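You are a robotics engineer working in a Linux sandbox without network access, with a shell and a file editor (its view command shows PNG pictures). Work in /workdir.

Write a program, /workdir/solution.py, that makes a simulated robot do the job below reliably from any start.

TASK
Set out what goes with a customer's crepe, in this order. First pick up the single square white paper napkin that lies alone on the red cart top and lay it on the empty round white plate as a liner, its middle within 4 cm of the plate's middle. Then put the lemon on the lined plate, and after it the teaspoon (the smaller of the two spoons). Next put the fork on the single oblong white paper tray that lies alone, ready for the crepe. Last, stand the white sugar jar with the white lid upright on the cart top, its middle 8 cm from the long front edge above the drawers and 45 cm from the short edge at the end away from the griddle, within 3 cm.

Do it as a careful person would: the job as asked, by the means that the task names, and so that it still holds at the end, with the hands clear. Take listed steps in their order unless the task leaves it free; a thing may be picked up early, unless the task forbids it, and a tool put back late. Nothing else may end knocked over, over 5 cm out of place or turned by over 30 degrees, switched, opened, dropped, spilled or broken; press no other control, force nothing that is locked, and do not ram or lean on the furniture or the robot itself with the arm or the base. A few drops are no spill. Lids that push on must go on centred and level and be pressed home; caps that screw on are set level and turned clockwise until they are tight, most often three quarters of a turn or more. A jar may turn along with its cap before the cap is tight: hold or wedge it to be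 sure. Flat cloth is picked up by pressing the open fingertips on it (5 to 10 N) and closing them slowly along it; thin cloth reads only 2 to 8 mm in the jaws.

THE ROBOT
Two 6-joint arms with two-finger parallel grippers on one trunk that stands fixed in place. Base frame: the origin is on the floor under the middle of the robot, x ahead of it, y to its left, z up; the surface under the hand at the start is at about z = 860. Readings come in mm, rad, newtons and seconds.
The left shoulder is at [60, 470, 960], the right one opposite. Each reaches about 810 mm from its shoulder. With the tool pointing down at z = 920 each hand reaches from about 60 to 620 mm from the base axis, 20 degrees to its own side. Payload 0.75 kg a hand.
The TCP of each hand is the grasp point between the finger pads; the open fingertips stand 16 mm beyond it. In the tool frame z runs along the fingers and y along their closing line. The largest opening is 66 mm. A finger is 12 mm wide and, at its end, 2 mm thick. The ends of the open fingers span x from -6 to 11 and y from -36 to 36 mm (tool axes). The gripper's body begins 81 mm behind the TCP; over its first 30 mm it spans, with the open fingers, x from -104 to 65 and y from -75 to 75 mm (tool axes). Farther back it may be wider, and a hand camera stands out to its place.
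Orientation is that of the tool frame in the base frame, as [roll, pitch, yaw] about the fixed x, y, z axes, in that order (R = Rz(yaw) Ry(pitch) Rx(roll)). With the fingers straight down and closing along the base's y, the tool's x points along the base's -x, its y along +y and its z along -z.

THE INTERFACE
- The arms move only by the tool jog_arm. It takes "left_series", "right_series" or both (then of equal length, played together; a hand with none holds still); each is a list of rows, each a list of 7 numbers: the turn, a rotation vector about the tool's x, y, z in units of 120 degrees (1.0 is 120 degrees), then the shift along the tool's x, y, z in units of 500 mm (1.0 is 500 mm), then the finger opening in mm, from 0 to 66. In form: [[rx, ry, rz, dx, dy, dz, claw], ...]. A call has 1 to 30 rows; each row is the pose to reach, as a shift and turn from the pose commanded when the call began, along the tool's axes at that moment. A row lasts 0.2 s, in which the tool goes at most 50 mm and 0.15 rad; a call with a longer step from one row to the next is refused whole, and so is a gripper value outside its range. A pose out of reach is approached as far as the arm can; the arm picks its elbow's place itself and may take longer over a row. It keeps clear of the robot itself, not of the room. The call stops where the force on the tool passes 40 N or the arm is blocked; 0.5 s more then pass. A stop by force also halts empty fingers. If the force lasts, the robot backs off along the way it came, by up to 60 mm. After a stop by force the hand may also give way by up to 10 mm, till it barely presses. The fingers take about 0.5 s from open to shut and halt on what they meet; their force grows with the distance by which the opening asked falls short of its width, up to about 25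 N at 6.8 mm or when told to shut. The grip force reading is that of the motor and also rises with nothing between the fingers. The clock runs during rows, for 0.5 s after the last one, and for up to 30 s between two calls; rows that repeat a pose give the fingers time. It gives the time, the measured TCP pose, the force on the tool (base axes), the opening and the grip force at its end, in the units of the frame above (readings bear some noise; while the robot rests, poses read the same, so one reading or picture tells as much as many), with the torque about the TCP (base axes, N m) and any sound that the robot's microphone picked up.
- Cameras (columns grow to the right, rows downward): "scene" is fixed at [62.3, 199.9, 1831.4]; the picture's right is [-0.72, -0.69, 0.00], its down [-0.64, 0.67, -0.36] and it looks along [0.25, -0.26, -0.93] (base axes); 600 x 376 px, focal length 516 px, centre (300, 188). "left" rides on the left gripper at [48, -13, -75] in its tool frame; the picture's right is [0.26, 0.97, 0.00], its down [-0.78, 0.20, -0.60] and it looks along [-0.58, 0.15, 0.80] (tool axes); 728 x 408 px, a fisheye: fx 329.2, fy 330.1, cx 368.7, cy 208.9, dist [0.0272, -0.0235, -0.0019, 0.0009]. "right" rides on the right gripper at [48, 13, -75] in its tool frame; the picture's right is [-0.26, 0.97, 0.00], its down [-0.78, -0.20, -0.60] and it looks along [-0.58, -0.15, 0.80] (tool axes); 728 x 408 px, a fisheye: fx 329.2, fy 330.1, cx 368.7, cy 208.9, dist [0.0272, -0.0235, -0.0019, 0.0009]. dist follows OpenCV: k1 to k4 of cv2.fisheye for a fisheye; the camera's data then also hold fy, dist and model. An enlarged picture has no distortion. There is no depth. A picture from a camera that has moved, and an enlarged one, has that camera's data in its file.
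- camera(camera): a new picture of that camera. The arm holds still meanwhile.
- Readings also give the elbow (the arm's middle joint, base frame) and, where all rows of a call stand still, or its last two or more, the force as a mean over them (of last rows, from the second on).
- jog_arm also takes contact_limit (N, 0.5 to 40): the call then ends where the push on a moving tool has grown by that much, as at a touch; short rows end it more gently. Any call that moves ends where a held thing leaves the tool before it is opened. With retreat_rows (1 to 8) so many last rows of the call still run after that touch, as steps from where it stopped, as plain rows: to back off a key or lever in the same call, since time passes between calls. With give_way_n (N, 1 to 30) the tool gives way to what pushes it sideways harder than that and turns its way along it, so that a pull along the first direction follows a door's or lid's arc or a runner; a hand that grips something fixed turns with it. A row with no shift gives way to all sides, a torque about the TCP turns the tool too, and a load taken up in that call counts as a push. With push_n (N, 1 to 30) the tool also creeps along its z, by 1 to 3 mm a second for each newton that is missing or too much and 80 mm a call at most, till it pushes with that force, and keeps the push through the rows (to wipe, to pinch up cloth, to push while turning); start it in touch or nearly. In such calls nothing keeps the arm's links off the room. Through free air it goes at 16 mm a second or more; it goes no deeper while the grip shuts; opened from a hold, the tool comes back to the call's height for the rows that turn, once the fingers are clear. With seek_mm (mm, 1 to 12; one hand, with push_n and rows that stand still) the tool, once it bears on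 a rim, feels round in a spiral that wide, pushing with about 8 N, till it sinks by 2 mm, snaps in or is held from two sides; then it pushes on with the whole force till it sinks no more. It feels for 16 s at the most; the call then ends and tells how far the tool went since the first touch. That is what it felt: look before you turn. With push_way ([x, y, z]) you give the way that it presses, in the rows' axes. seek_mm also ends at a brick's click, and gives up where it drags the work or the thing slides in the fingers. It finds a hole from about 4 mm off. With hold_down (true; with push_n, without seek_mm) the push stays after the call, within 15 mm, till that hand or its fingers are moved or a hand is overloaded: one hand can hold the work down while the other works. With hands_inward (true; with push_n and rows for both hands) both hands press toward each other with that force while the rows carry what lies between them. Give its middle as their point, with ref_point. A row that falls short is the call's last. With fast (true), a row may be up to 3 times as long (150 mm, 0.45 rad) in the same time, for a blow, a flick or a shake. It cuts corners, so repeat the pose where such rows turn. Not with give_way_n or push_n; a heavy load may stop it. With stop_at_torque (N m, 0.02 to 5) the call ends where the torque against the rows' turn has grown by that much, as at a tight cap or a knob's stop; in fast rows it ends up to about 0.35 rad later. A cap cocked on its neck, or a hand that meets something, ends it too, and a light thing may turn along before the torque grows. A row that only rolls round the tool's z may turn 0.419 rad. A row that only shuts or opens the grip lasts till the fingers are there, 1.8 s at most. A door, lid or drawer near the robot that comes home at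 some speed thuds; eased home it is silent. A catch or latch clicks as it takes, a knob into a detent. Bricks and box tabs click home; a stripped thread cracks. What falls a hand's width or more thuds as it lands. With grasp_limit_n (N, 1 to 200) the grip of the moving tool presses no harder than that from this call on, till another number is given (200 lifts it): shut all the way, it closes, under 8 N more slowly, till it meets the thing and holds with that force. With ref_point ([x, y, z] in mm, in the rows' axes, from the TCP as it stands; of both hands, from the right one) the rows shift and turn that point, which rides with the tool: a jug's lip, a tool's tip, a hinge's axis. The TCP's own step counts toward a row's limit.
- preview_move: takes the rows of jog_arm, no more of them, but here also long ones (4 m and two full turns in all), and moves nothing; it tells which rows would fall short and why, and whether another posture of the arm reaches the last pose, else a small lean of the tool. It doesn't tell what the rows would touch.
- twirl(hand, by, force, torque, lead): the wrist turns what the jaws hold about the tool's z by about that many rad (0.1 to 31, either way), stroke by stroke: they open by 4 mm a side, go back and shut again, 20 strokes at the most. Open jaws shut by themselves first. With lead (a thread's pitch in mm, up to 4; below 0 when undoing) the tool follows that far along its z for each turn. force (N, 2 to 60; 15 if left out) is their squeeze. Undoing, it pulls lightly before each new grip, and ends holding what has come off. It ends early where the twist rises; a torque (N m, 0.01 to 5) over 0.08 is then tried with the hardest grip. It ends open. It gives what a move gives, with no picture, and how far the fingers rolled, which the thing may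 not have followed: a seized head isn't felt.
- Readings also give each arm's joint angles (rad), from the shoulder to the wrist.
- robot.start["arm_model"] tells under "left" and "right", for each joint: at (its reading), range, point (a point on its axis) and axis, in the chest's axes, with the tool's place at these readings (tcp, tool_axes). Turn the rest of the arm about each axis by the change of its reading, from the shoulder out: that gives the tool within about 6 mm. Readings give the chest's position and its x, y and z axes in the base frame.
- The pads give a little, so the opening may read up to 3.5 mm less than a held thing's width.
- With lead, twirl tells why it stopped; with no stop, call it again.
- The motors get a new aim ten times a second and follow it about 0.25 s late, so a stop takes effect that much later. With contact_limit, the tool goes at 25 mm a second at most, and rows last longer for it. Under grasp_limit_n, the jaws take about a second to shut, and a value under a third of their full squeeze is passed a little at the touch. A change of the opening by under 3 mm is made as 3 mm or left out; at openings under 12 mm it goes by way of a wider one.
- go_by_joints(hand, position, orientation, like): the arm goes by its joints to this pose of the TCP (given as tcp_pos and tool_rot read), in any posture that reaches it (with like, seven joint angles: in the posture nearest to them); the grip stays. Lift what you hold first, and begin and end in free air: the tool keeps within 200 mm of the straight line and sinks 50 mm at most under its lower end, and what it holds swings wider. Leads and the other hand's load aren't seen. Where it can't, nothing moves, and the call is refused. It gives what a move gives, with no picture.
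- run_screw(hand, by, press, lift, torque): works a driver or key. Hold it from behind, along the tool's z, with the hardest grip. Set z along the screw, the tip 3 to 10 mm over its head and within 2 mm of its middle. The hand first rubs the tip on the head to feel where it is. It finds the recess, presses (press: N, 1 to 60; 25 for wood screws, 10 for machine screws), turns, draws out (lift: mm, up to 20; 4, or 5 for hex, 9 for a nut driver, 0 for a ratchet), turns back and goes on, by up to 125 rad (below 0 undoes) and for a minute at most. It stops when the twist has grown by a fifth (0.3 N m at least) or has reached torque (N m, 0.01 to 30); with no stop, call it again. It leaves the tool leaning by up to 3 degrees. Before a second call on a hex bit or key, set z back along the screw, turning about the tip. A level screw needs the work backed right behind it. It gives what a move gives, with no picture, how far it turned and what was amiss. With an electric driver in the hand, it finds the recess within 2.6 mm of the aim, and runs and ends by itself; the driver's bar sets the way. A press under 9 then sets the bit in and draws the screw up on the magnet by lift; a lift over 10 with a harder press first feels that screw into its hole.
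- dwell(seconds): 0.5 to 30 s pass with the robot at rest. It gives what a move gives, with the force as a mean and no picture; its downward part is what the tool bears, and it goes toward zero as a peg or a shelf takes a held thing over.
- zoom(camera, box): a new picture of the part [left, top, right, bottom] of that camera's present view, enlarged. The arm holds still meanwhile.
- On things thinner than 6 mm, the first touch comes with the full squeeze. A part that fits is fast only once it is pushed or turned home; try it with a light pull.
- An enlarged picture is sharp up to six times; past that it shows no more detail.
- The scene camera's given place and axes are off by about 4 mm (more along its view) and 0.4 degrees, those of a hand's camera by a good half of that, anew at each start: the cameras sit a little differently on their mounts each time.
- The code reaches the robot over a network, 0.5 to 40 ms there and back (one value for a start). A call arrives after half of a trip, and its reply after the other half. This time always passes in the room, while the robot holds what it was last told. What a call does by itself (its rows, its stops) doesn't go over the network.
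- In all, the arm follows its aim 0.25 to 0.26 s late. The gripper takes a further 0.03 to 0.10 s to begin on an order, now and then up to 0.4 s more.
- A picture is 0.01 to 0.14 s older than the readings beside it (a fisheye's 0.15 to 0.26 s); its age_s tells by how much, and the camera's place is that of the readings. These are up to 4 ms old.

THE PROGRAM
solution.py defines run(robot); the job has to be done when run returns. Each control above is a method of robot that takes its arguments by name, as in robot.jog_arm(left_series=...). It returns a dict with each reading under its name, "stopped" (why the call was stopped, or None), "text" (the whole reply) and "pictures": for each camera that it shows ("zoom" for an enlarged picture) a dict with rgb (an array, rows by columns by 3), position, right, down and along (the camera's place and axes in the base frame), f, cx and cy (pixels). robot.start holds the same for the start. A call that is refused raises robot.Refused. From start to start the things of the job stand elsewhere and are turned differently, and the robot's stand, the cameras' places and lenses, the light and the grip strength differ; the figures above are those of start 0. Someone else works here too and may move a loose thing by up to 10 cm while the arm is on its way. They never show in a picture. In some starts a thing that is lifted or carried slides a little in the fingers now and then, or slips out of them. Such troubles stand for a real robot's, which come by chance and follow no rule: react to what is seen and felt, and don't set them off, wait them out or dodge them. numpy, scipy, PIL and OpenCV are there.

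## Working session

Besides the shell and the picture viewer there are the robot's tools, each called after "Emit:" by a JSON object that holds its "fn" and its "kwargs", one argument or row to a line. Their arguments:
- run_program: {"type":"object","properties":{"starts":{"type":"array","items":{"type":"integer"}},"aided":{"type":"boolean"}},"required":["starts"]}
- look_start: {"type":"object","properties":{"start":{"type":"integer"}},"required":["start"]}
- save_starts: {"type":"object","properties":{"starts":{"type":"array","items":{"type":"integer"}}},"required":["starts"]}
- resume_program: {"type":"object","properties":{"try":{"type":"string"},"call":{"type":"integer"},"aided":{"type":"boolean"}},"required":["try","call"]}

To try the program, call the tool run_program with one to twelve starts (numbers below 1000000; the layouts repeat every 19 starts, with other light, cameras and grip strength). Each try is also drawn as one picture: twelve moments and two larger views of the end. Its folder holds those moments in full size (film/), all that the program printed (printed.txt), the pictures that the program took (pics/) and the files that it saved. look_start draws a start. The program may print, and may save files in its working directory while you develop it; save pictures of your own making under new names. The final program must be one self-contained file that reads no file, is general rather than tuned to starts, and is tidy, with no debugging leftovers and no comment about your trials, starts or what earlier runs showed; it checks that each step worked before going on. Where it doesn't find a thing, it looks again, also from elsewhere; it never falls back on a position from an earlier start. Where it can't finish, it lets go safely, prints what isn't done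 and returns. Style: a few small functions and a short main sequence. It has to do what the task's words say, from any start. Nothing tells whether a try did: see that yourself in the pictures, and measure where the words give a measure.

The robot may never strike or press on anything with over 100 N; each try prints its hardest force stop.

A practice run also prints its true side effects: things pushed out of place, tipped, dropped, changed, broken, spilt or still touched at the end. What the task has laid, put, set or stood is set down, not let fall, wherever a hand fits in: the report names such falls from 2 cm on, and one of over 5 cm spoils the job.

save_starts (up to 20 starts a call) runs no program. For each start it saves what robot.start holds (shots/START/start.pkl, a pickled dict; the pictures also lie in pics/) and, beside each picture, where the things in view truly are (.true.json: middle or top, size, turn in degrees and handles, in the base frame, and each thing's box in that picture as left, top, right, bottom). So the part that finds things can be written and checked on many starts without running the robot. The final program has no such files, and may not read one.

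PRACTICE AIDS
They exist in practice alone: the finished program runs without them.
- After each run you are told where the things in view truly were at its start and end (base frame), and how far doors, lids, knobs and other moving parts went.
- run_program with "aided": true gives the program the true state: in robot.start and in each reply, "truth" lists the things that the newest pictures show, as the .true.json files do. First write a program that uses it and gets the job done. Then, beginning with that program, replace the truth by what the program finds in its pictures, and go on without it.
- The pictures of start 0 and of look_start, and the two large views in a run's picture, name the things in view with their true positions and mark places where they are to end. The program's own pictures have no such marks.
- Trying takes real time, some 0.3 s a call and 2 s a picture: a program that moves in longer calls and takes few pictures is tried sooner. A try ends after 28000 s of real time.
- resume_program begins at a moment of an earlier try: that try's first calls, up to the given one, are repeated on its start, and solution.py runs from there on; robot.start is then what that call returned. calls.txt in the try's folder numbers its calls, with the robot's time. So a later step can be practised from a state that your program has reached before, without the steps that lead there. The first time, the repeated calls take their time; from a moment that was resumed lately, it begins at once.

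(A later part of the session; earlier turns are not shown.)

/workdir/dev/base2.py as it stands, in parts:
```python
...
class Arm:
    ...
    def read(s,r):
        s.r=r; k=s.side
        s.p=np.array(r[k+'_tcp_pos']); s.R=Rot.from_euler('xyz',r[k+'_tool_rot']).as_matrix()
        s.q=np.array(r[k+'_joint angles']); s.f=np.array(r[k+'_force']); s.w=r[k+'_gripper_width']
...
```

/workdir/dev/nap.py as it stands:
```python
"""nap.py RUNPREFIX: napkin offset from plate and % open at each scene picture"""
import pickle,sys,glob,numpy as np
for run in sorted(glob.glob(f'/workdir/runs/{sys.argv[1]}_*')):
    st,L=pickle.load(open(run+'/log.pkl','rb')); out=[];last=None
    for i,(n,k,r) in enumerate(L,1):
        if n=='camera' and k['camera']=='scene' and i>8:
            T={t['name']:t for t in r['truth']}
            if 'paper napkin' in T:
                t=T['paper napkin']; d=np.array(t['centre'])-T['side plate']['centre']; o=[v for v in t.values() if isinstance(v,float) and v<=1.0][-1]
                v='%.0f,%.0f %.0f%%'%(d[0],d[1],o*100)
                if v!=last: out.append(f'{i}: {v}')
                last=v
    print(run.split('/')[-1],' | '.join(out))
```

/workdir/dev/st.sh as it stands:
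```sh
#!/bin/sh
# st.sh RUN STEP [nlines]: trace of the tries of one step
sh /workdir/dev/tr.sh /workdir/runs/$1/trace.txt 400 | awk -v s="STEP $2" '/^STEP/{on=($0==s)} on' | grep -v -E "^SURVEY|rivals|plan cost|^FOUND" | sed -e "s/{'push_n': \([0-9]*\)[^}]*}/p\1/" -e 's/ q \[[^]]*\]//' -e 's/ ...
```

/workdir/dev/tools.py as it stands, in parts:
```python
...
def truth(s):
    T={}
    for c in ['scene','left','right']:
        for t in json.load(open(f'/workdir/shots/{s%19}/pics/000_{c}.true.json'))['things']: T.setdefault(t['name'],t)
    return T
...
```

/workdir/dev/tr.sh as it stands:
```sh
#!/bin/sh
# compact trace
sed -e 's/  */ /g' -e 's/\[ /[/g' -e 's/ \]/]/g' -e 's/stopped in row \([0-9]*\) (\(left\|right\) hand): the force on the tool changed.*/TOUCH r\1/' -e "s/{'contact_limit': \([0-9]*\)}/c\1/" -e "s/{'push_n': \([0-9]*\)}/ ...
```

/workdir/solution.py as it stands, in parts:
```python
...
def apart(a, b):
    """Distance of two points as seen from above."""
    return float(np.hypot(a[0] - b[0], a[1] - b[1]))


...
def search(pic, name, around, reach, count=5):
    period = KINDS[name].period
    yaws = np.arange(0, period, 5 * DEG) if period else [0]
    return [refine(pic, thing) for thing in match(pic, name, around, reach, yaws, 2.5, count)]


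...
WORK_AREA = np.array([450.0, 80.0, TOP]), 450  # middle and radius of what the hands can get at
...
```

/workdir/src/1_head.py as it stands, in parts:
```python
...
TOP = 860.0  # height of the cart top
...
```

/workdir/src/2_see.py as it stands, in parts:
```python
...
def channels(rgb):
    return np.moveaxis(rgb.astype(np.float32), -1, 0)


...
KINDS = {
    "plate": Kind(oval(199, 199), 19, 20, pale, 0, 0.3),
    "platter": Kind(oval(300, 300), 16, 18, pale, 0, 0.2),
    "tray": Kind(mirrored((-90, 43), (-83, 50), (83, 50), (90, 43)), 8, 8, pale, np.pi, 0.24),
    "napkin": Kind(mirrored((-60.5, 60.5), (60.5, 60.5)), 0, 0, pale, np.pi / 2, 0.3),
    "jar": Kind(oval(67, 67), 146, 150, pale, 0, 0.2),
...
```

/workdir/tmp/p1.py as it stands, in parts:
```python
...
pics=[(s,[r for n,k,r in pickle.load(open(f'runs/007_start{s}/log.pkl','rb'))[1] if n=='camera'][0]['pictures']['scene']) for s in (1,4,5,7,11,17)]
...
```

View /workdir/tmp/a.png

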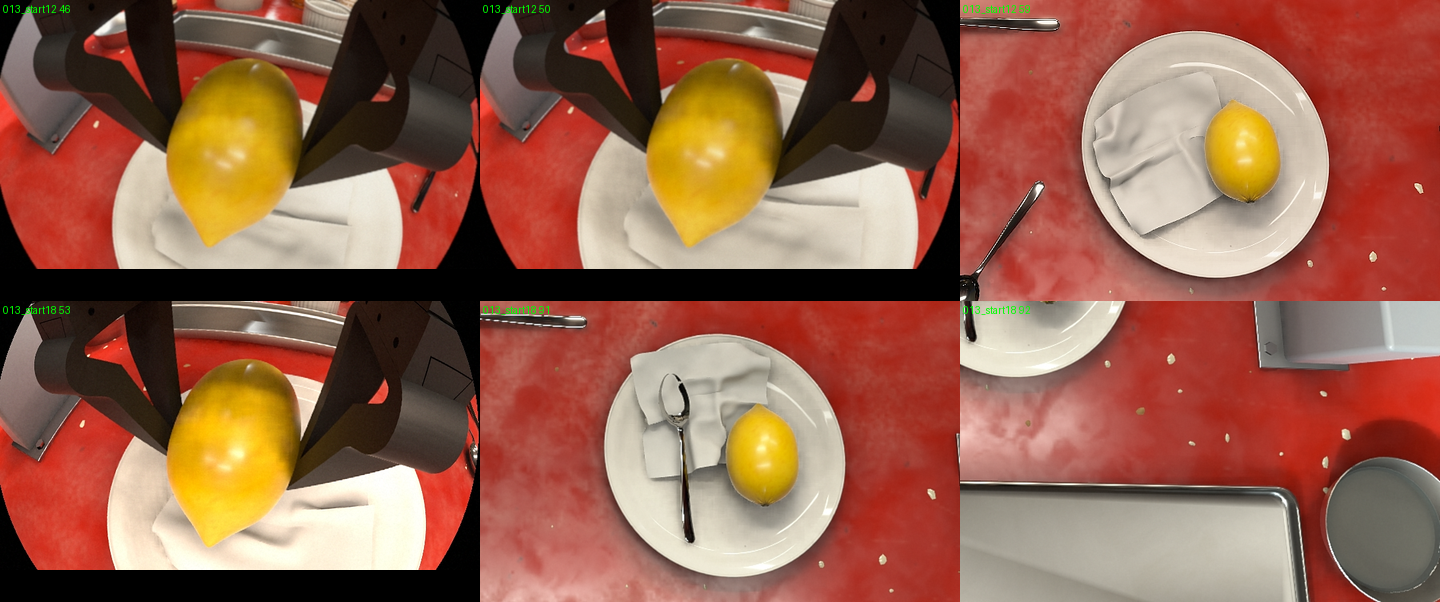

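```bash
cd /workdir && python dev/nap.py 009; python dev/nap.py 011;  python dev/nap.py 012; for r in 011_start4 011_start5 011_start8 011_start9 011_start10; do sh dev/st.sh $r lemon | grep -E -B2 -A2 " p[24] *$" | grep -v bare | awk '{printf "%s/%s ", $6, $10}'; sh dev/st.sh $r lemon | grep -E "grasp off|put off" | tr '\n' ' '; echo; done; sh dev/st.sh 013_start14 napkin | sed -n '4,24p' | sed -e 's/ err \[.*//'; sh dev/st.sh 013_start13 napkin | sed -n '8,11p'
```

```text
009_start0 32: -3,-9 89% | 59: -3,-8 87%
009_start5 31: -2,-11 83% | 60: -2,-10 82%
011_start10 31: -2,4 81% | 58: -2,3 80% | 128: -3,4 79%
011_start17 30: -1,-9 94% | 54: -7,27 79% | 77: -5,10 53% | 103: -6,10 53%
011_start4 30: -2,4 78% | 56: -3,5 80%
011_start5 30: 1,-6 87% | 61: 1,-6 88% | 88: -1,-6 86%
011_start8 31: -4,-8 88% | 57: -3,-9 87% | 85: -9,-7 87%
011_start9 31: -6,-7 85% | 61: -7,-5 85% | 89: -9,-4 84%
012_start1 30: 1,-2 88% | 61: -2,-11 87% | 90: -5,-10 85%
012_start16 30: 1,-6 87% | 58: 8,-18 83%
012_start2 30: 1,0 86% | 61: 10,-3 84% | 89: 10,-3 85%
012_start3 30: -1,-2 85% | 56: 2,-4 86% | 84: 2,-3 83%
012_start6 30: 0,0 85% | 57: -3,-25 72% | 87: -9,-21 68%
012_start7 30: -1,-2 83% | 57: -10,-21 67% | 86: -12,-19 67%
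907.2]/4.1] 900.9]/5.7] 899.7]/-3.6] 900.4]/-2.8]  grasp off [-1. -1.7 -1.1]  put off [-3.3 2.2 4.6] 
908.2]/1.] 901.7]/5.3] 901.]/-1.9] 900.9]/1.]  grasp off [-0. 0.4 -1.6]  put off [-0.2 0.5 4.4] 
912.4]/-1.3] 905.3]/4.9] 904.8]/-1.1] 904.8]/0.7]  grasp off [-1.1 2.8 -3.4]  put off [-1.1 0.5 7.] 
908.9]/5.5] 903.4]/6.4] 902.3]/-2.] 902.1]/-2.1]  grasp off [0.4 -1.7 0.3]  put off [0.5 1.6 6.3] 
911.4]/5.7] 907.2]/6.3] 906.2]/-1.8] 905.6]/-0.1]  grasp off [1. -1.4 0.1]  put off [0.3 -2.1 9.2] 
10 23.5 l [345.5 332.2 985.7] F [1.3 -1.8 7.3] w 65.8 0.1 
11 24.5 l [336.1 331.5 973.2] F [5.5 -1.1 6.7] w 65.8 0.0 
 closer napkin [343.5 334. 860.] [1. -1. 0.] 0 0.63 0.23
13 26.1 l [336. 330.4 917.3] F [2.6 0.1 8.5] w 27.4 0.0 
14 27.6 l [336.2 330.1 886.5] F [3.3 -1.1 6.7] w 27.4 0.1 
15 29.9 l [337.6 329.6 877.7] F [2.6 -2.5 8.1] w 27.4 0.1 p7 
 bare napkin 0.000
17 33.4 l [336.6 329.2 877.5] F [4.2 -3.1 12.3] w 1.6 31.8 p7 
 grasp off [-2.5 -3.7 1.5]
18 35.5 l [334.2 335.6 946.9] F [-0.9 0.2 -9.8] w 1.6 32.0 
19 36.6 l [340. 333.9 961.8] F [1.1 0.9 -9.2] w 1.6 31.7 
20 39.0 l [530.5 312.9 975.5] F [-23.2 6.9 -6.9] w 1.6 31.4 
21 39.9 l [532.4 314.2 965.7] F [2.6 -1.3 6.1] w 1.6 32.5 
 over
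23 42.4 l [526.7 313.4 893.] F [6.1 -0.9 6.7] w 1.6 32.0 
 bare plate 0.000
25 44.8 l [528.4 312.8 883.7] F [9.8 -3.1 14.3] w 1.6 32.3 p7 
26 48.1 l [529.6 313. 884.1] F [6.8 -2.3 13.7] w 31.6 0.1 p7 
 put off [2.2 -1.3 2.1]
27 49.7 l [522.6 314.9 894.7] F [-8.3 2.8 -6.6] w 31.8 0.0 
28 51.0 l [526.1 313.6 947.7] F [-3.5 0.1 -9.1] w 31.8 0.1 
14 27.2 l [295.1 283.2 876.8] F [2.3 -1.3 8.9] w 27.6 0.1 p7 
 bare napkin 0.000
16 31.1 l [294.6 282.4 876.3] F [-0.7 0.3 16.5] w 0.0 25.9 p7 
 grasp off [2.2 -0.4 0.3]
```

```bash
cd /workdir && grep -E "^SURVEY" runs/012_start2/trace.txt | tail -2 | cut -c1-200; grep -E "AROUND" runs/012_start2/trace.txt | head -5 | cut -c1-150; cat > tmp/p16.py <<'EOF'
import pickle,sys,glob
src=open('solution.py').read().split('# ---- development only')[0]; note=lambda *a:0; exec(src)
np.set_printoptions(precision=0,suppress=True)
for run in sorted(glob.glob('runs/01[123]_*')):
    L=pickle.load(open(f'{run}/log.pkl','rb'))[1]
    r=[r for n,k,r in L if n=='camera' and k['camera']=='scene'][-1]; p=r['pictures']['scene']
    c=[t['centre'] for t in r['truth'] if t['name']=='sugar jar'][0]
    F=search(p,'jar',*WORK_AREA); a=[t for t in F if apart(t.place,c)<20]; b=[t for t in F if apart(t.place,c)>=20]
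    print(run[5:],[ '%.2f/%.2f'%(t.score,t.whole) for t in a],'bad',' '.join('%.2f/%.2f'%(t.score,t.whole) for t in b[:3]))
    if run.endswith('012_start2'): cv2.imwrite('tmp/a.png',p['rgb'][...,::-1])
EOF
python tmp/p16.py
```

```text
SURVEY plate 482,275,0 0.77; tray 270,62,91 0.63; lemon 483,296,3 0.81; fork 268,64,272 0.70; [ 200. -588.  860.]
SURVEY plate 482,275,0 0.78; tray 270,62,91 0.63; lemon 483,296,3 0.81; table 664,426,90 0.45; fork 268,64,272 0.69; [ 200. -588.  860.]
AROUND plate 482,275,0 0.56; lemon 492,298,5 0.70; teasp 268,70,271 0.67; table 690,-24,357 0.51; fork 408,-37,283 0.36;
AROUND teasp 762,354,88 0.46; table 701,-26,356 0.50; fork 718,-160,123 0.50;
AROUND plate 600,-220,0 0.39; platt 612,-234,0 0.89; jar 296,-100,0 0.33; teasp 762,202,275 0.45; fork 751,256,87 0.49;
AROUND plate 482,275,0 0.48; lemon 492,298,5 0.68; teasp 484,234,183 0.51; table 688,-22,-2 0.54; fork 266,76,271 0.42;
AROUND teasp 762,346,88 0.47; fork 718,-162,123 0.48;
011_start10 ['0.66/0.71'] bad 0.31/-0.01 0.30/-0.03 0.28/0.20
011_start17 ['0.69/0.79'] bad 0.24/-0.07 0.22/0.00 0.20/0.02
011_start4 ['0.65/0.66'] bad 0.27/0.03 0.27/0.04 0.26/0.00
011_start5 ['0.69/0.63'] bad 0.29/-0.02 0.29/0.01 0.23/-0.10
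011_start8 ['0.61/0.62'] bad 0.30/0.16 0.27/0.06 0.25/0.04
011_start9 ['0.72/0.74'] bad 0.38/0.11 0.26/0.12 0.23/0.11
012_start1 ['0.71/0.74'] bad 0.26/0.02 0.25/0.07 0.25/0.18
012_start16 ['0.69/0.70'] bad 0.31/0.00 0.29/-0.02 0.28/-0.06
012_start2 ['0.43/0.03'] bad 0.39/0.09 0.27/0.04 0.27/-0.01
012_start3 ['0.71/0.55'] bad 0.30/0.05 0.31/0.12 0.30/0.22
012_start6 ['0.70/0.66'] bad 0.26/0.08 0.26/-0.10 0.23/-0.02
012_start7 ['0.60/0.46'] bad 0.31/-0.06 0.30/0.06 0.28/0.05
013_start11 ['0.67/0.71'] bad 0.29/-0.03 0.30/0.05 0.27/-0.04
013_start12 ['0.72/0.67'] bad 0.30/-0.02 0.28/0.12 0.29/-0.04
013_start13 ['0.72/0.52'] bad 0.28/-0.02 0.27/0.15 0.27/0.03
013_start14 ['0.63/0.61'] bad 0.30/-0.01 0.27/0.35 0.25/0.11
013_start16 ['0.55/0.50'] bad 0.31/0.00 0.29/-0.02 0.28/-0.05
013_start18 ['0.69/0.71'] bad 0.34/0.04 0.25/0.04 0.24/0.12
```

View /workdir/tmp/a.png

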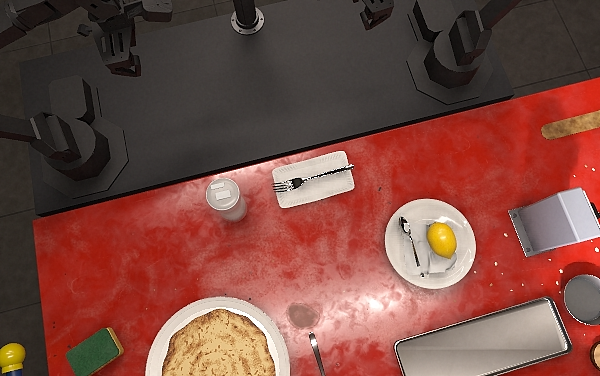

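```bash
cd /workdir && cat > tmp/p17.py <<'EOF'
import glob
note=lambda *a:0
exec(open('tmp/p1.py').read())
cases=[(s,p,truth(s)['sugar jar']['centre']) for s,p in pics[:6]]
for run in sorted(glob.glob('runs/01[123]_*')):
    L=pickle.load(open(f'{run}/log.pkl','rb'))[1]
    R=[r for n,k,r in L if n=='camera' and k['camera']=='scene']
    for r in (R[0],R[-1]): cases.append((run[5:],r['pictures']['scene'],[t['centre'] for t in r['truth'] if t['name']=='sugar jar'][0]))
cases+=[(s,p,truth(s)['sugar jar']['centre']) for s,p in pics[6:] if s not in (0,34)]
def mk(lo,w):
    def neutral(rgb,step=None):
        r,g,b=channels(rgb); return np.clip((np.minimum(g,b)/(r+1)-lo)/w,0,1)*np.clip(r/50-1,0,1)
    return neutral
for name,f in (('pale',pale),('n.3',mk(.3,.55)),('n.5',mk(.5,.35)),('n.6',mk(.6,.25))):
    KINDS['jar']=KINDS['jar']._replace(colour=f); G=[];B=[]
    for s,p,c in cases:
        F=search(p,'jar',np.array((450,80,TOP)),450,8); G.append(max([t.whole for t in F if apart(t.place,c)<19]+[-1])); B.append(max(t.whole for t in F if apart(t.place,c)>=19))
    G=np.array(G);B=np.array(B);o=np.argsort(G-B)[:6]
    print(name,'good',np.percentile(G,[5,25,50]),'bad',np.percentile(B,[50,90,100]),[(cases[i][0],round(G[i].item(),2),round(B[i].item(),2)) for i in o])
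EOF
python tmp/p17.py
```

```text
pale good [0.39 0.6  0.71] bad [0.09 0.32 0.39] [('012_start2', 0.03, 0.09), (26, 0.32, 0.32), (22, 0.31, 0.3), ('012_start3', 0.39, 0.32), (3, 0.38, 0.22), (14, 0.57, 0.35)]
n.3 good [0.26 0.39 0.49] bad [0.08 0.27 0.47] [(30, -1.0, 0.13), (26, 0.21, 0.46), (38, 0.28, 0.33), (10, 0.47, 0.47), (14, 0.3, 0.22), ('012_start2', 0.3, 0.22)]
n.5 good [0.39 0.6  0.68] bad [0.09 0.24 0.46] [(26, 0.32, 0.45), (30, 0.01, 0.13), (14, 0.47, 0.31), (38, 0.44, 0.25), ('012_start2', 0.45, 0.22), (10, 0.73, 0.46)]
n.6 good [0.51 0.66 0.8 ] bad [0.11 0.24 0.46] [(30, 0.03, 0.18), (26, 0.48, 0.42), (22, 0.35, 0.07), (14, 0.66, 0.38), ('011_start4', 0.52, 0.23), (31, 0.55, 0.21)]
```

```bash
cd /workdir && ls && cat build.sh && cat src/1_head.py && cat src/2_see.py
```

```text
__pycache__
build.sh
dev
pics
runs
shots
solution.py
src
start0
tmp
cd /workdir; cat src/1_head.py src/2_see.py src/3_hand.py src/4_plan.py src/5_job.py dev/spy.py > solution.py; python -m py_compile solution.py
"""Set out a napkin, a lemon, a teaspoon, a fork and the sugar jar on the crepe cart.

The fixed camera finds the things and checks each step. A hand's own camera first finds the
hand's true pose from the outlines of the white dishes, then finds the thing again from close by.
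Lengths are in mm and angles in rad, in the base frame.
"""
from collections import namedtuple
from itertools import product

import cv2
import numpy as np
from scipy.ndimage import gaussian_filter, map_coordinates
from scipy.optimize import least_squares
from scipy.spatial import cKDTree
from scipy.spatial.transform import Rotation

TOP = 860.0  # height of the cart top
AHEAD, LEFT, UP = np.eye(3)
DEG = np.pi / 180

Pose = namedtuple("Pose", "place axes")


class Trouble(Exception):
    """A step did not go as planned; the job looks again before it goes on."""


def turn(vector):
    return Rotation.from_rotvec(vector).as_matrix()


def turn_vector(matrix):
    return Rotation.from_matrix(matrix).as_rotvec()


def toward(yaw):
    return np.array([np.cos(yaw), np.sin(yaw), 0.0])


def squared(yaw):
    """The nearest quarter turn."""
    return round(yaw / (90 * DEG)) * 90 * DEG


def apart(a, b):
    """Distance of two points as seen from above."""
    return float(np.hypot(a[0] - b[0], a[1] - b[1]))


def tool(heading, lean=0.0, tilt=0.0):
    """Axes of a tool that points down, tilted to its left, leant forward and turned to a heading."""
    return turn(UP * heading) @ turn(-LEFT * lean) @ turn(AHEAD * tilt) @ np.diag([-1.0, 1.0, -1.0])


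def raised(pose, by):
    return Pose(pose.place + UP * by, pose.axes)


def backed(pose, by):
    return Pose(pose.place - pose.axes[:, 2] * by, pose.axes)


def between(a, b, part):
    return Pose(a.place + part * (b.place - a.place), a.axes @ turn(part * turn_vector(a.axes.T @ b.axes)))


def within(frame, pose):
    """A pose given in a frame, in the base frame."""
    return Pose(frame.place + frame.axes @ pose.place, frame.axes @ pose.axes)


# ---------------------------------------------------------------- pictures

def camera_axes(pic):
    return np.array([pic["right"], pic["down"], pic["along"]], float).T


def project(pic, points):
    """Pixel (column, row) of base-frame points."""
    x, y, z = np.moveaxis((points - np.asarray(pic["position"])) @ camera_axes(pic), -1, 0)
    if pic.get("model") == "fisheye":
        r = np.hypot(x, y) + 1e-9
        angle = np.arctan2(r, z)
        scale = angle * np.polyval([*pic["dist"][::-1], 1], np.minimum(angle, 1.4) ** 2) / r
    else:
        scale = 1 / np.maximum(z, 1e-3)
    return np.stack([pic["cx"] - 0.5 + pic["f"] * scale * x,
                     pic["cy"] - 0.5 + pic.get("fy", pic["f"]) * scale * y], -1)


def in_picture(pic, pixels):
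    return ((pixels > 0) & (pixels < np.array(pic["rgb"].shape[1::-1]) - 1)).all(-1)


def plane_view(pic, middle, half, step, across=(1, 0, 0), down=(0, 1, 0)):
    """The picture laid onto a square in space: its colours, where it is in view, its points."""
    u, v = np.meshgrid(*[np.arange(-(half // step), half // step + 1) * step] * 2)
    points = middle + u[..., None] * across + v[..., None] * down
    pixels = project(pic, points).astype(np.float32)
    rgb = cv2.remap(pic["rgb"], pixels, None, cv2.INTER_LINEAR, borderMode=cv2.BORDER_REPLICATE)
    return rgb, in_picture(pic, pixels), points


def channels(rgb):
    return np.moveaxis(rgb.astype(np.float32), -1, 0)


def pale(rgb, step):
    """White things have little red tint, and even in glare they are paler than what is around."""
    r, g, b = channels(rgb)
    white = np.clip((np.minimum(g, b) / (r + 1) - 0.3) / 0.55, 0, 1) * np.clip(r / 50 - 1, 0, 1)
    paler = np.clip((b - cv2.GaussianBlur(b, (0, 0), 7 / step)) / 16, -1, 1)
    return 0.4 * white + 0.3 * (1 + paler)


def yellow(rgb, step=None):
    r, g, b = channels(rgb)
    return np.clip(((np.minimum(r, g) - b) / (r + 20) - 0.15) / 0.3, 0, 1)


def steel(rgb, step):
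    """Cutlery is darker, greyer or brighter than what lies around it."""
    r, g, _ = channels(rgb)
    r0, g0, _ = channels(cv2.medianBlur(rgb, int(28 / step) * 2 + 1))
    darker = (1 - r / (r0 + 1) - 0.15) / 0.35
    greyer = ((r0 - g0 - r + g) / np.maximum(r0 - g0, 90) - 0.3) / 0.5
    brighter = np.minimum((g - g0 - 22) / 35, (r - r0 - 10) / 30)
    disc = cv2.getStructuringElement(cv2.MORPH_ELLIPSE, (int(3.5 / step) * 2 + 1,) * 2)
    return cv2.morphologyEx(np.clip(np.max([darker, greyer, brighter], 0), 0, 1), cv2.MORPH_CLOSE, disc)


# ---------------------------------------------------------------- things

def oval(length, width):
    a = np.linspace(0, 2 * np.pi, 48, endpoint=False)
    return np.stack([length / 2 * np.cos(a), width / 2 * np.sin(a)], 1)


def mirrored(*side):
    """Outline of a thing that is symmetric about its length, from (x, half width) pairs."""
    side = np.array(side, float)
    return np.concatenate([side * [1, -1], side[::-1]])


# outline about the middle, its height, the thing's full height, colour, turn that repeats it, least merit
Kind = namedtuple("Kind", "outline height tall colour period least")
SPOON = mirrored((-70, 3), (-62, 4.5), (15, 2.5), (24, 4), (32, 11), (45, 14.5), (60, 11.5), (70, 3))
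KINDS = {
    "plate": Kind(oval(199, 199), 19, 20, pale, 0, 0.3),
    "platter": Kind(oval(300, 300), 16, 18, pale, 0, 0.2),
    "tray": Kind(mirrored((-90, 43), (-83, 50), (83, 50), (90, 43)), 8, 8, pale, np.pi, 0.24),
    "napkin": Kind(mirrored((-60.5, 60.5), (60.5, 60.5)), 0, 0, pale, np.pi / 2, 0.3),
    "jar": Kind(oval(67, 67), 146, 150, pale, 0, 0.2),
    "lemon": Kind(oval(78, 58), 28, 57, yellow, np.pi, 0.5),
    "teaspoon": Kind(SPOON, 8, 14, steel, 2 * np.pi, 0.4),
    "tablespoon": Kind(SPOON * 1.4, 10, 20, steel, 2 * np.pi, 0.4),
    "fork": Kind(mirrored((-97, 4), (-88, 5), (15, 3), (36, 11), (60, 12.5), (97, 11)),
                 15, 22, steel, 2 * np.pi, 0.35),
}
SURE = 0.48  # merit from which cutlery, seen enlarged or from close by, is trusted
JAR_PROFILE = (70, 25), (85, 23), (95, 23.5), (105, 25), (113, 27), (126, 33.5), (135, 33.5), (144, 33.5)
Thing = namedtuple("Thing", "name place yaw score whole")


def outline_of(thing):
    """Points along a thing's outline in space, and their outward directions."""
    corners = np.pad(KINDS[thing.name].outline, ((0, 0), (0, 1))) @ turn(UP * thing.yaw).T
    points, outward = [], []
    for a, b in zip(corners, np.roll(corners, -1, 0)):
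        length = apart(a, b)
        count = int(np.ceil(length / 9))
        points += [thing.place + a + (b - a) * (i + 0.5) / count for i in range(count)]
        outward += [np.cross(b - a, UP) / length] * count
    return np.array(points), np.array(outward)


def depth_in(thing, points):
    """How far points lie inside the outline of a thing without hollows, as seen from above."""
    edge, outward = outline_of(thing)
    return ((edge * outward).sum(1) - points @ outward.T).min(-1)


def stencil(outline, yaw, step):
    """Weights that add up what is inside an outline and take off the band just outside it."""
    half = int((np.hypot(*outline.T).max() + 10) / step)
    fine = np.zeros((6 * half + 3,) * 2, np.uint8)
    corners = outline @ turn(UP * yaw)[:2, :2].T * 3 / step + 3 * half + 1
    cv2.fillPoly(fine, [np.round(corners * 16).astype(np.int32)], 1, shift=4)
    depth = cv2.distanceTransform(fine, cv2.DIST_L2, 5) * step / 3
    gap = cv2.distanceTransform(1 - fine, cv2.DIST_L2, 5) * step / 3
    inside = (fine > 0) * (0.1 + np.exp(-depth / 4))
    outside = (gap > 0) * (gap < 8) * 1.0
    weights = inside / inside.sum() - outside / outside.sum()
    return 9 * cv2.resize(weights.astype(np.float32), (2 * half + 1,) * 2, interpolation=cv2.INTER_AREA)


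def wholeness(colour, middle, step, thing):
    """How clearly the two faintest of eight parts of a thing's outline show."""
    points, outward = outline_of(thing)

    def at(offsets):
        spots = (points + np.multiply.outer(offsets, outward) - middle) / step + len(colour) // 2
        return map_coordinates(colour, [spots[..., 1], spots[..., 0]], order=1)

    contrast = at([-1.5, -3, -5]).max(0) - at([4, 6, 8]).mean(0)
    side = np.round((np.arctan2(outward[:, 1], outward[:, 0]) - thing.yaw) / (np.pi / 2)) % 4
    part = 2 * side + (np.cross(points - thing.place, outward)[:, 2] > 0)
    return float(np.mean(sorted(contrast[part == k].mean() for k in set(part))[:2]))


def match(pic, name, around, reach, yaws, step, count=1):
    """The places within reach of a point where a thing's shape fits best, with their turns."""
    kind = KINDS[name]
    middle = around + UP * kind.height
    rgb, in_view, points = plane_view(pic, middle, reach + np.hypot(*kind.outline.T).max() + 16, step)
    colour = kind.colour(rgb, step) * in_view
    scores = np.array([cv2.filter2D(colour, -1, stencil(kind.outline, yaw, step)) for yaw in yaws])
    best = np.where(np.linalg.norm(points - middle, axis=-1) <= reach, scores.max(0), -1)
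    found = []
    for _ in range(count):
        at = np.unravel_index(best.argmax(), best.shape)
        thing = Thing(name, points[at], yaws[scores[:, at[0], at[1]].argmax()], best[at], 0)
        found.append(thing._replace(whole=wholeness(colour, middle, step, thing)))
        best[np.linalg.norm(points - points[at], axis=-1) < 30] = -1
    return found


def foot(thing):
    return thing.place - UP * KINDS[thing.name].height


def search(pic, name, around, reach, count=5):
    period = KINDS[name].period
    yaws = np.arange(0, period, 5 * DEG) if period else [0]
    return [refine(pic, thing) for thing in match(pic, name, around, reach, yaws, 2.5, count)]


def refine(pic, thing, reach=5, swing=3):
    yaws = thing.yaw + np.linspace(-swing, swing, 7) * DEG if KINDS[thing.name].period else [0]
    return match(pic, thing.name, foot(thing), reach, yaws, 1.0)[0]


def merit(thing):
    """White things are told by their whole outline, the others by their fit unless a part is missing."""
    return thing.whole if KINDS[thing.name].colour is pale else min(thing.score, thing.whole + 0.3)


def same_spot(a, b):
    gaps = cKDTree(outline_of(b)[0][:, :2]).query(outline_of(a)[0][:, :2])[0]
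    return KINDS[a.name].colour is KINDS[b.name].colour and np.median(gaps) < 9


def sort_out(candidates):
    """The best candidate of each name; where two claim one spot, the better one has it."""
    things = {}
    for thing in sorted(candidates, key=merit, reverse=True):
        if (thing.name not in things and merit(thing) > KINDS[thing.name].least
                and not any(same_spot(thing, other) for other in things.values())):
            things[thing.name] = thing
    return [things[name] for name in KINDS if name in things]


def red_border(pic, start, along, inward, length, reach, swing):
    """The straight border of the red top near a line: its contrast, a point on it, its turn."""
    best = (0, start, 0)
    offsets = np.arange(-reach - 30, reach + 30, 2.0)
    for angle in np.arange(-swing, swing + 0.1, 0.5) * DEG:
        spin = turn(UP * angle)
        points = start + (np.arange(0, length, 4.0)[:, None, None] * along + offsets[:, None] * inward) @ spin.T
        pixels = project(pic, points).astype(np.float32)
        r, g, b = channels(cv2.remap(pic["rgb"], pixels, None, cv2.INTER_LINEAR))
        red = np.clip((r - np.maximum(g, b) - 10) / 20, 0, 1) * np.clip(r / 100 - 0.6, 0, 1)
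        seen = in_picture(pic, pixels)
        seen = seen[:, 6:] & seen[:, :-6]
        contrast = ((red[:, 6:] - red[:, :-6]) * seen).sum(0) / np.maximum(seen.sum(0), 25)
        sharp = gaussian_filter(contrast, 2)
        if sharp.max() > best[0]:
            best = (sharp.max(), start + spin @ inward * offsets[3 + sharp.argmax()], angle)
    return best


def cart_corner(pic, near):
    """The top's front corner away from the griddle, and the cart's turn; None if it is not in view."""
    front, point, yaw = red_border(pic, near, LEFT, AHEAD, 700, 130, 10)
    short, end, _ = red_border(pic, point + 10 * toward(yaw) - 200 * toward(yaw + np.pi / 2),
                               toward(yaw), toward(yaw + np.pi / 2), 300, 280, 0)
    return Pose(end - 6 * toward(yaw), turn(UP * yaw)) if min(front, short) > 0.25 else None


def jar_from_the_side(pic, jar):
    """The jar, shifted across the line of sight to where both sides of its waist and lid show."""
    side = np.cross(UP, jar.place - pic["position"])
    side /= np.linalg.norm(side)
    heights, radii = np.array(JAR_PROFILE, float).T[:, :, None]
    shifts = np.arange(-25, 25.1, 0.5)
    shade = np.log(gaussian_filter(channels(pic["rgb"])[0], 1) + 10)

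    def at(offsets):
        pixels = project(pic, foot(jar) + heights[..., None] * UP + (shifts + offsets)[..., None] * side)
        return map_coordinates(shade, [pixels[..., 1], pixels[..., 0]], order=1, mode="nearest")

    edges = [abs(at(sign * (radii - 2)) - at(sign * (radii + 2))).mean(0) for sign in (-1, 1)]
    fit = gaussian_filter(np.sqrt(edges[0] * edges[1]), 2)
    return jar._replace(place=jar.place + side * shifts[fit.argmax()], score=fit.max())


def has_left(pic, thing):
    """Whether the bare red top shows well inside the outline of a thing."""
    rgb, in_view, points = plane_view(pic, thing.place, 110, 2)
    r, g, b = channels(rgb)
    bare = (r > 70) & (g < 0.62 * r) & (g - b < 25) & in_view
    note('   bare', thing.name, '%.3f' % bare[depth_in(thing, points) > 10].mean())
    return bare[depth_in(thing, points) > (10 if thing.whole else 42)].mean() > 0.04


def creased_napkin(first, then, pic, now):
    """The napkin in any shape, from a first picture with the things then, and one with those now.

    On the plate it is what has darkened, beside it what is white and was not there before.
    """
    rgb, in_view, points = plane_view(pic, now["plate"].place - 12 * UP, 330, 2)
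    (r, g, b), (r0, g0, _), empty = (channels(cv2.GaussianBlur(view, (0, 0), 1.2)) for view in (
        rgb, *(plane_view(first, things["plate"].place - 12 * UP, 330, 2)[0] for things in (now, then))))
    depth = depth_in(now["plate"], points)
    shade = (g + b) / (empty[1] + empty[2] + 1)
    darkened = (depth > 4) & (shade < 0.96 * np.percentile(shade[(depth > 8) & (depth < 25)], 60))
    new = (g0 < 0.7 * r0) | (depth_in(then["napkin"], points) > 0)
    white = (depth < -2) & (np.minimum(g, b) > 0.8 * r) & (r > 90) & new
    for name in {"tray", "jar"} & set(now):
        white &= depth_in(now[name], points) < -6
    mask = cv2.morphologyEx(np.uint8((darkened | white) & in_view), cv2.MORPH_CLOSE, np.ones((15, 15)))
    mask = cv2.morphologyEx(mask, cv2.MORPH_OPEN, np.ones((5, 5)))
    blobs = cv2.findContours(mask, cv2.RETR_EXTERNAL, cv2.CHAIN_APPROX_NONE)[0]
    if not blobs or cv2.contourArea(blob := max(blobs, key=cv2.contourArea)) < 700:
        return []
    (column, row), size, angle = cv2.minAreaRect(blob)
    note('   creased', np.array(size) * 2, 'area', cv2.contourArea(blob) * 4, 'shade %.3f' % (np.median(shade[depth > 60]) / np.percentile(shade[(depth > 8) & (depth < 25)], 60)))
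    return [Thing("napkin", points[round(row), round(column)], angle * DEG, 1, 0)]


def lemon_from_its_shape(pic, lemon):
    """The lemon's middle and turn from its silhouette, laid square to the line of sight."""
    sight = (lemon.place - pic["position"]) / np.linalg.norm(lemon.place - pic["position"])
    across = np.cross(sight, pic["down"]) / np.linalg.norm(np.cross(sight, pic["down"]))
    down = np.cross(sight, across)
    rgb, in_view, _ = plane_view(pic, lemon.place, 60, 1, across, down)
    mask = cv2.morphologyEx(np.uint8((yellow(rgb) > 0.5) & in_view), cv2.MORPH_OPEN, np.ones((5, 5)))
    blobs = cv2.findContours(mask, cv2.RETR_EXTERNAL, cv2.CHAIN_APPROX_NONE)[0]
    if not blobs:
        return lemon
    m = cv2.moments(cv2.convexHull(max(blobs, key=cv2.contourArea)))
    angle = np.arctan2(2 * m["mu11"], m["mu20"] - m["mu02"]) / 2
    shift, length = (way - sight * way[2] / sight[2] for way in (
        (m["m10"] / m["m00"] - 60) * across + (m["m01"] / m["m00"] - 60) * down,
        np.cos(angle) * across + np.sin(angle) * down))
    swing = (np.arctan2(length[1], length[0]) - lemon.yaw + np.pi / 2) % np.pi - np.pi / 2
    return lemon._replace(place=lemon.place + shift, yaw=lemon.yaw + swing)
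```

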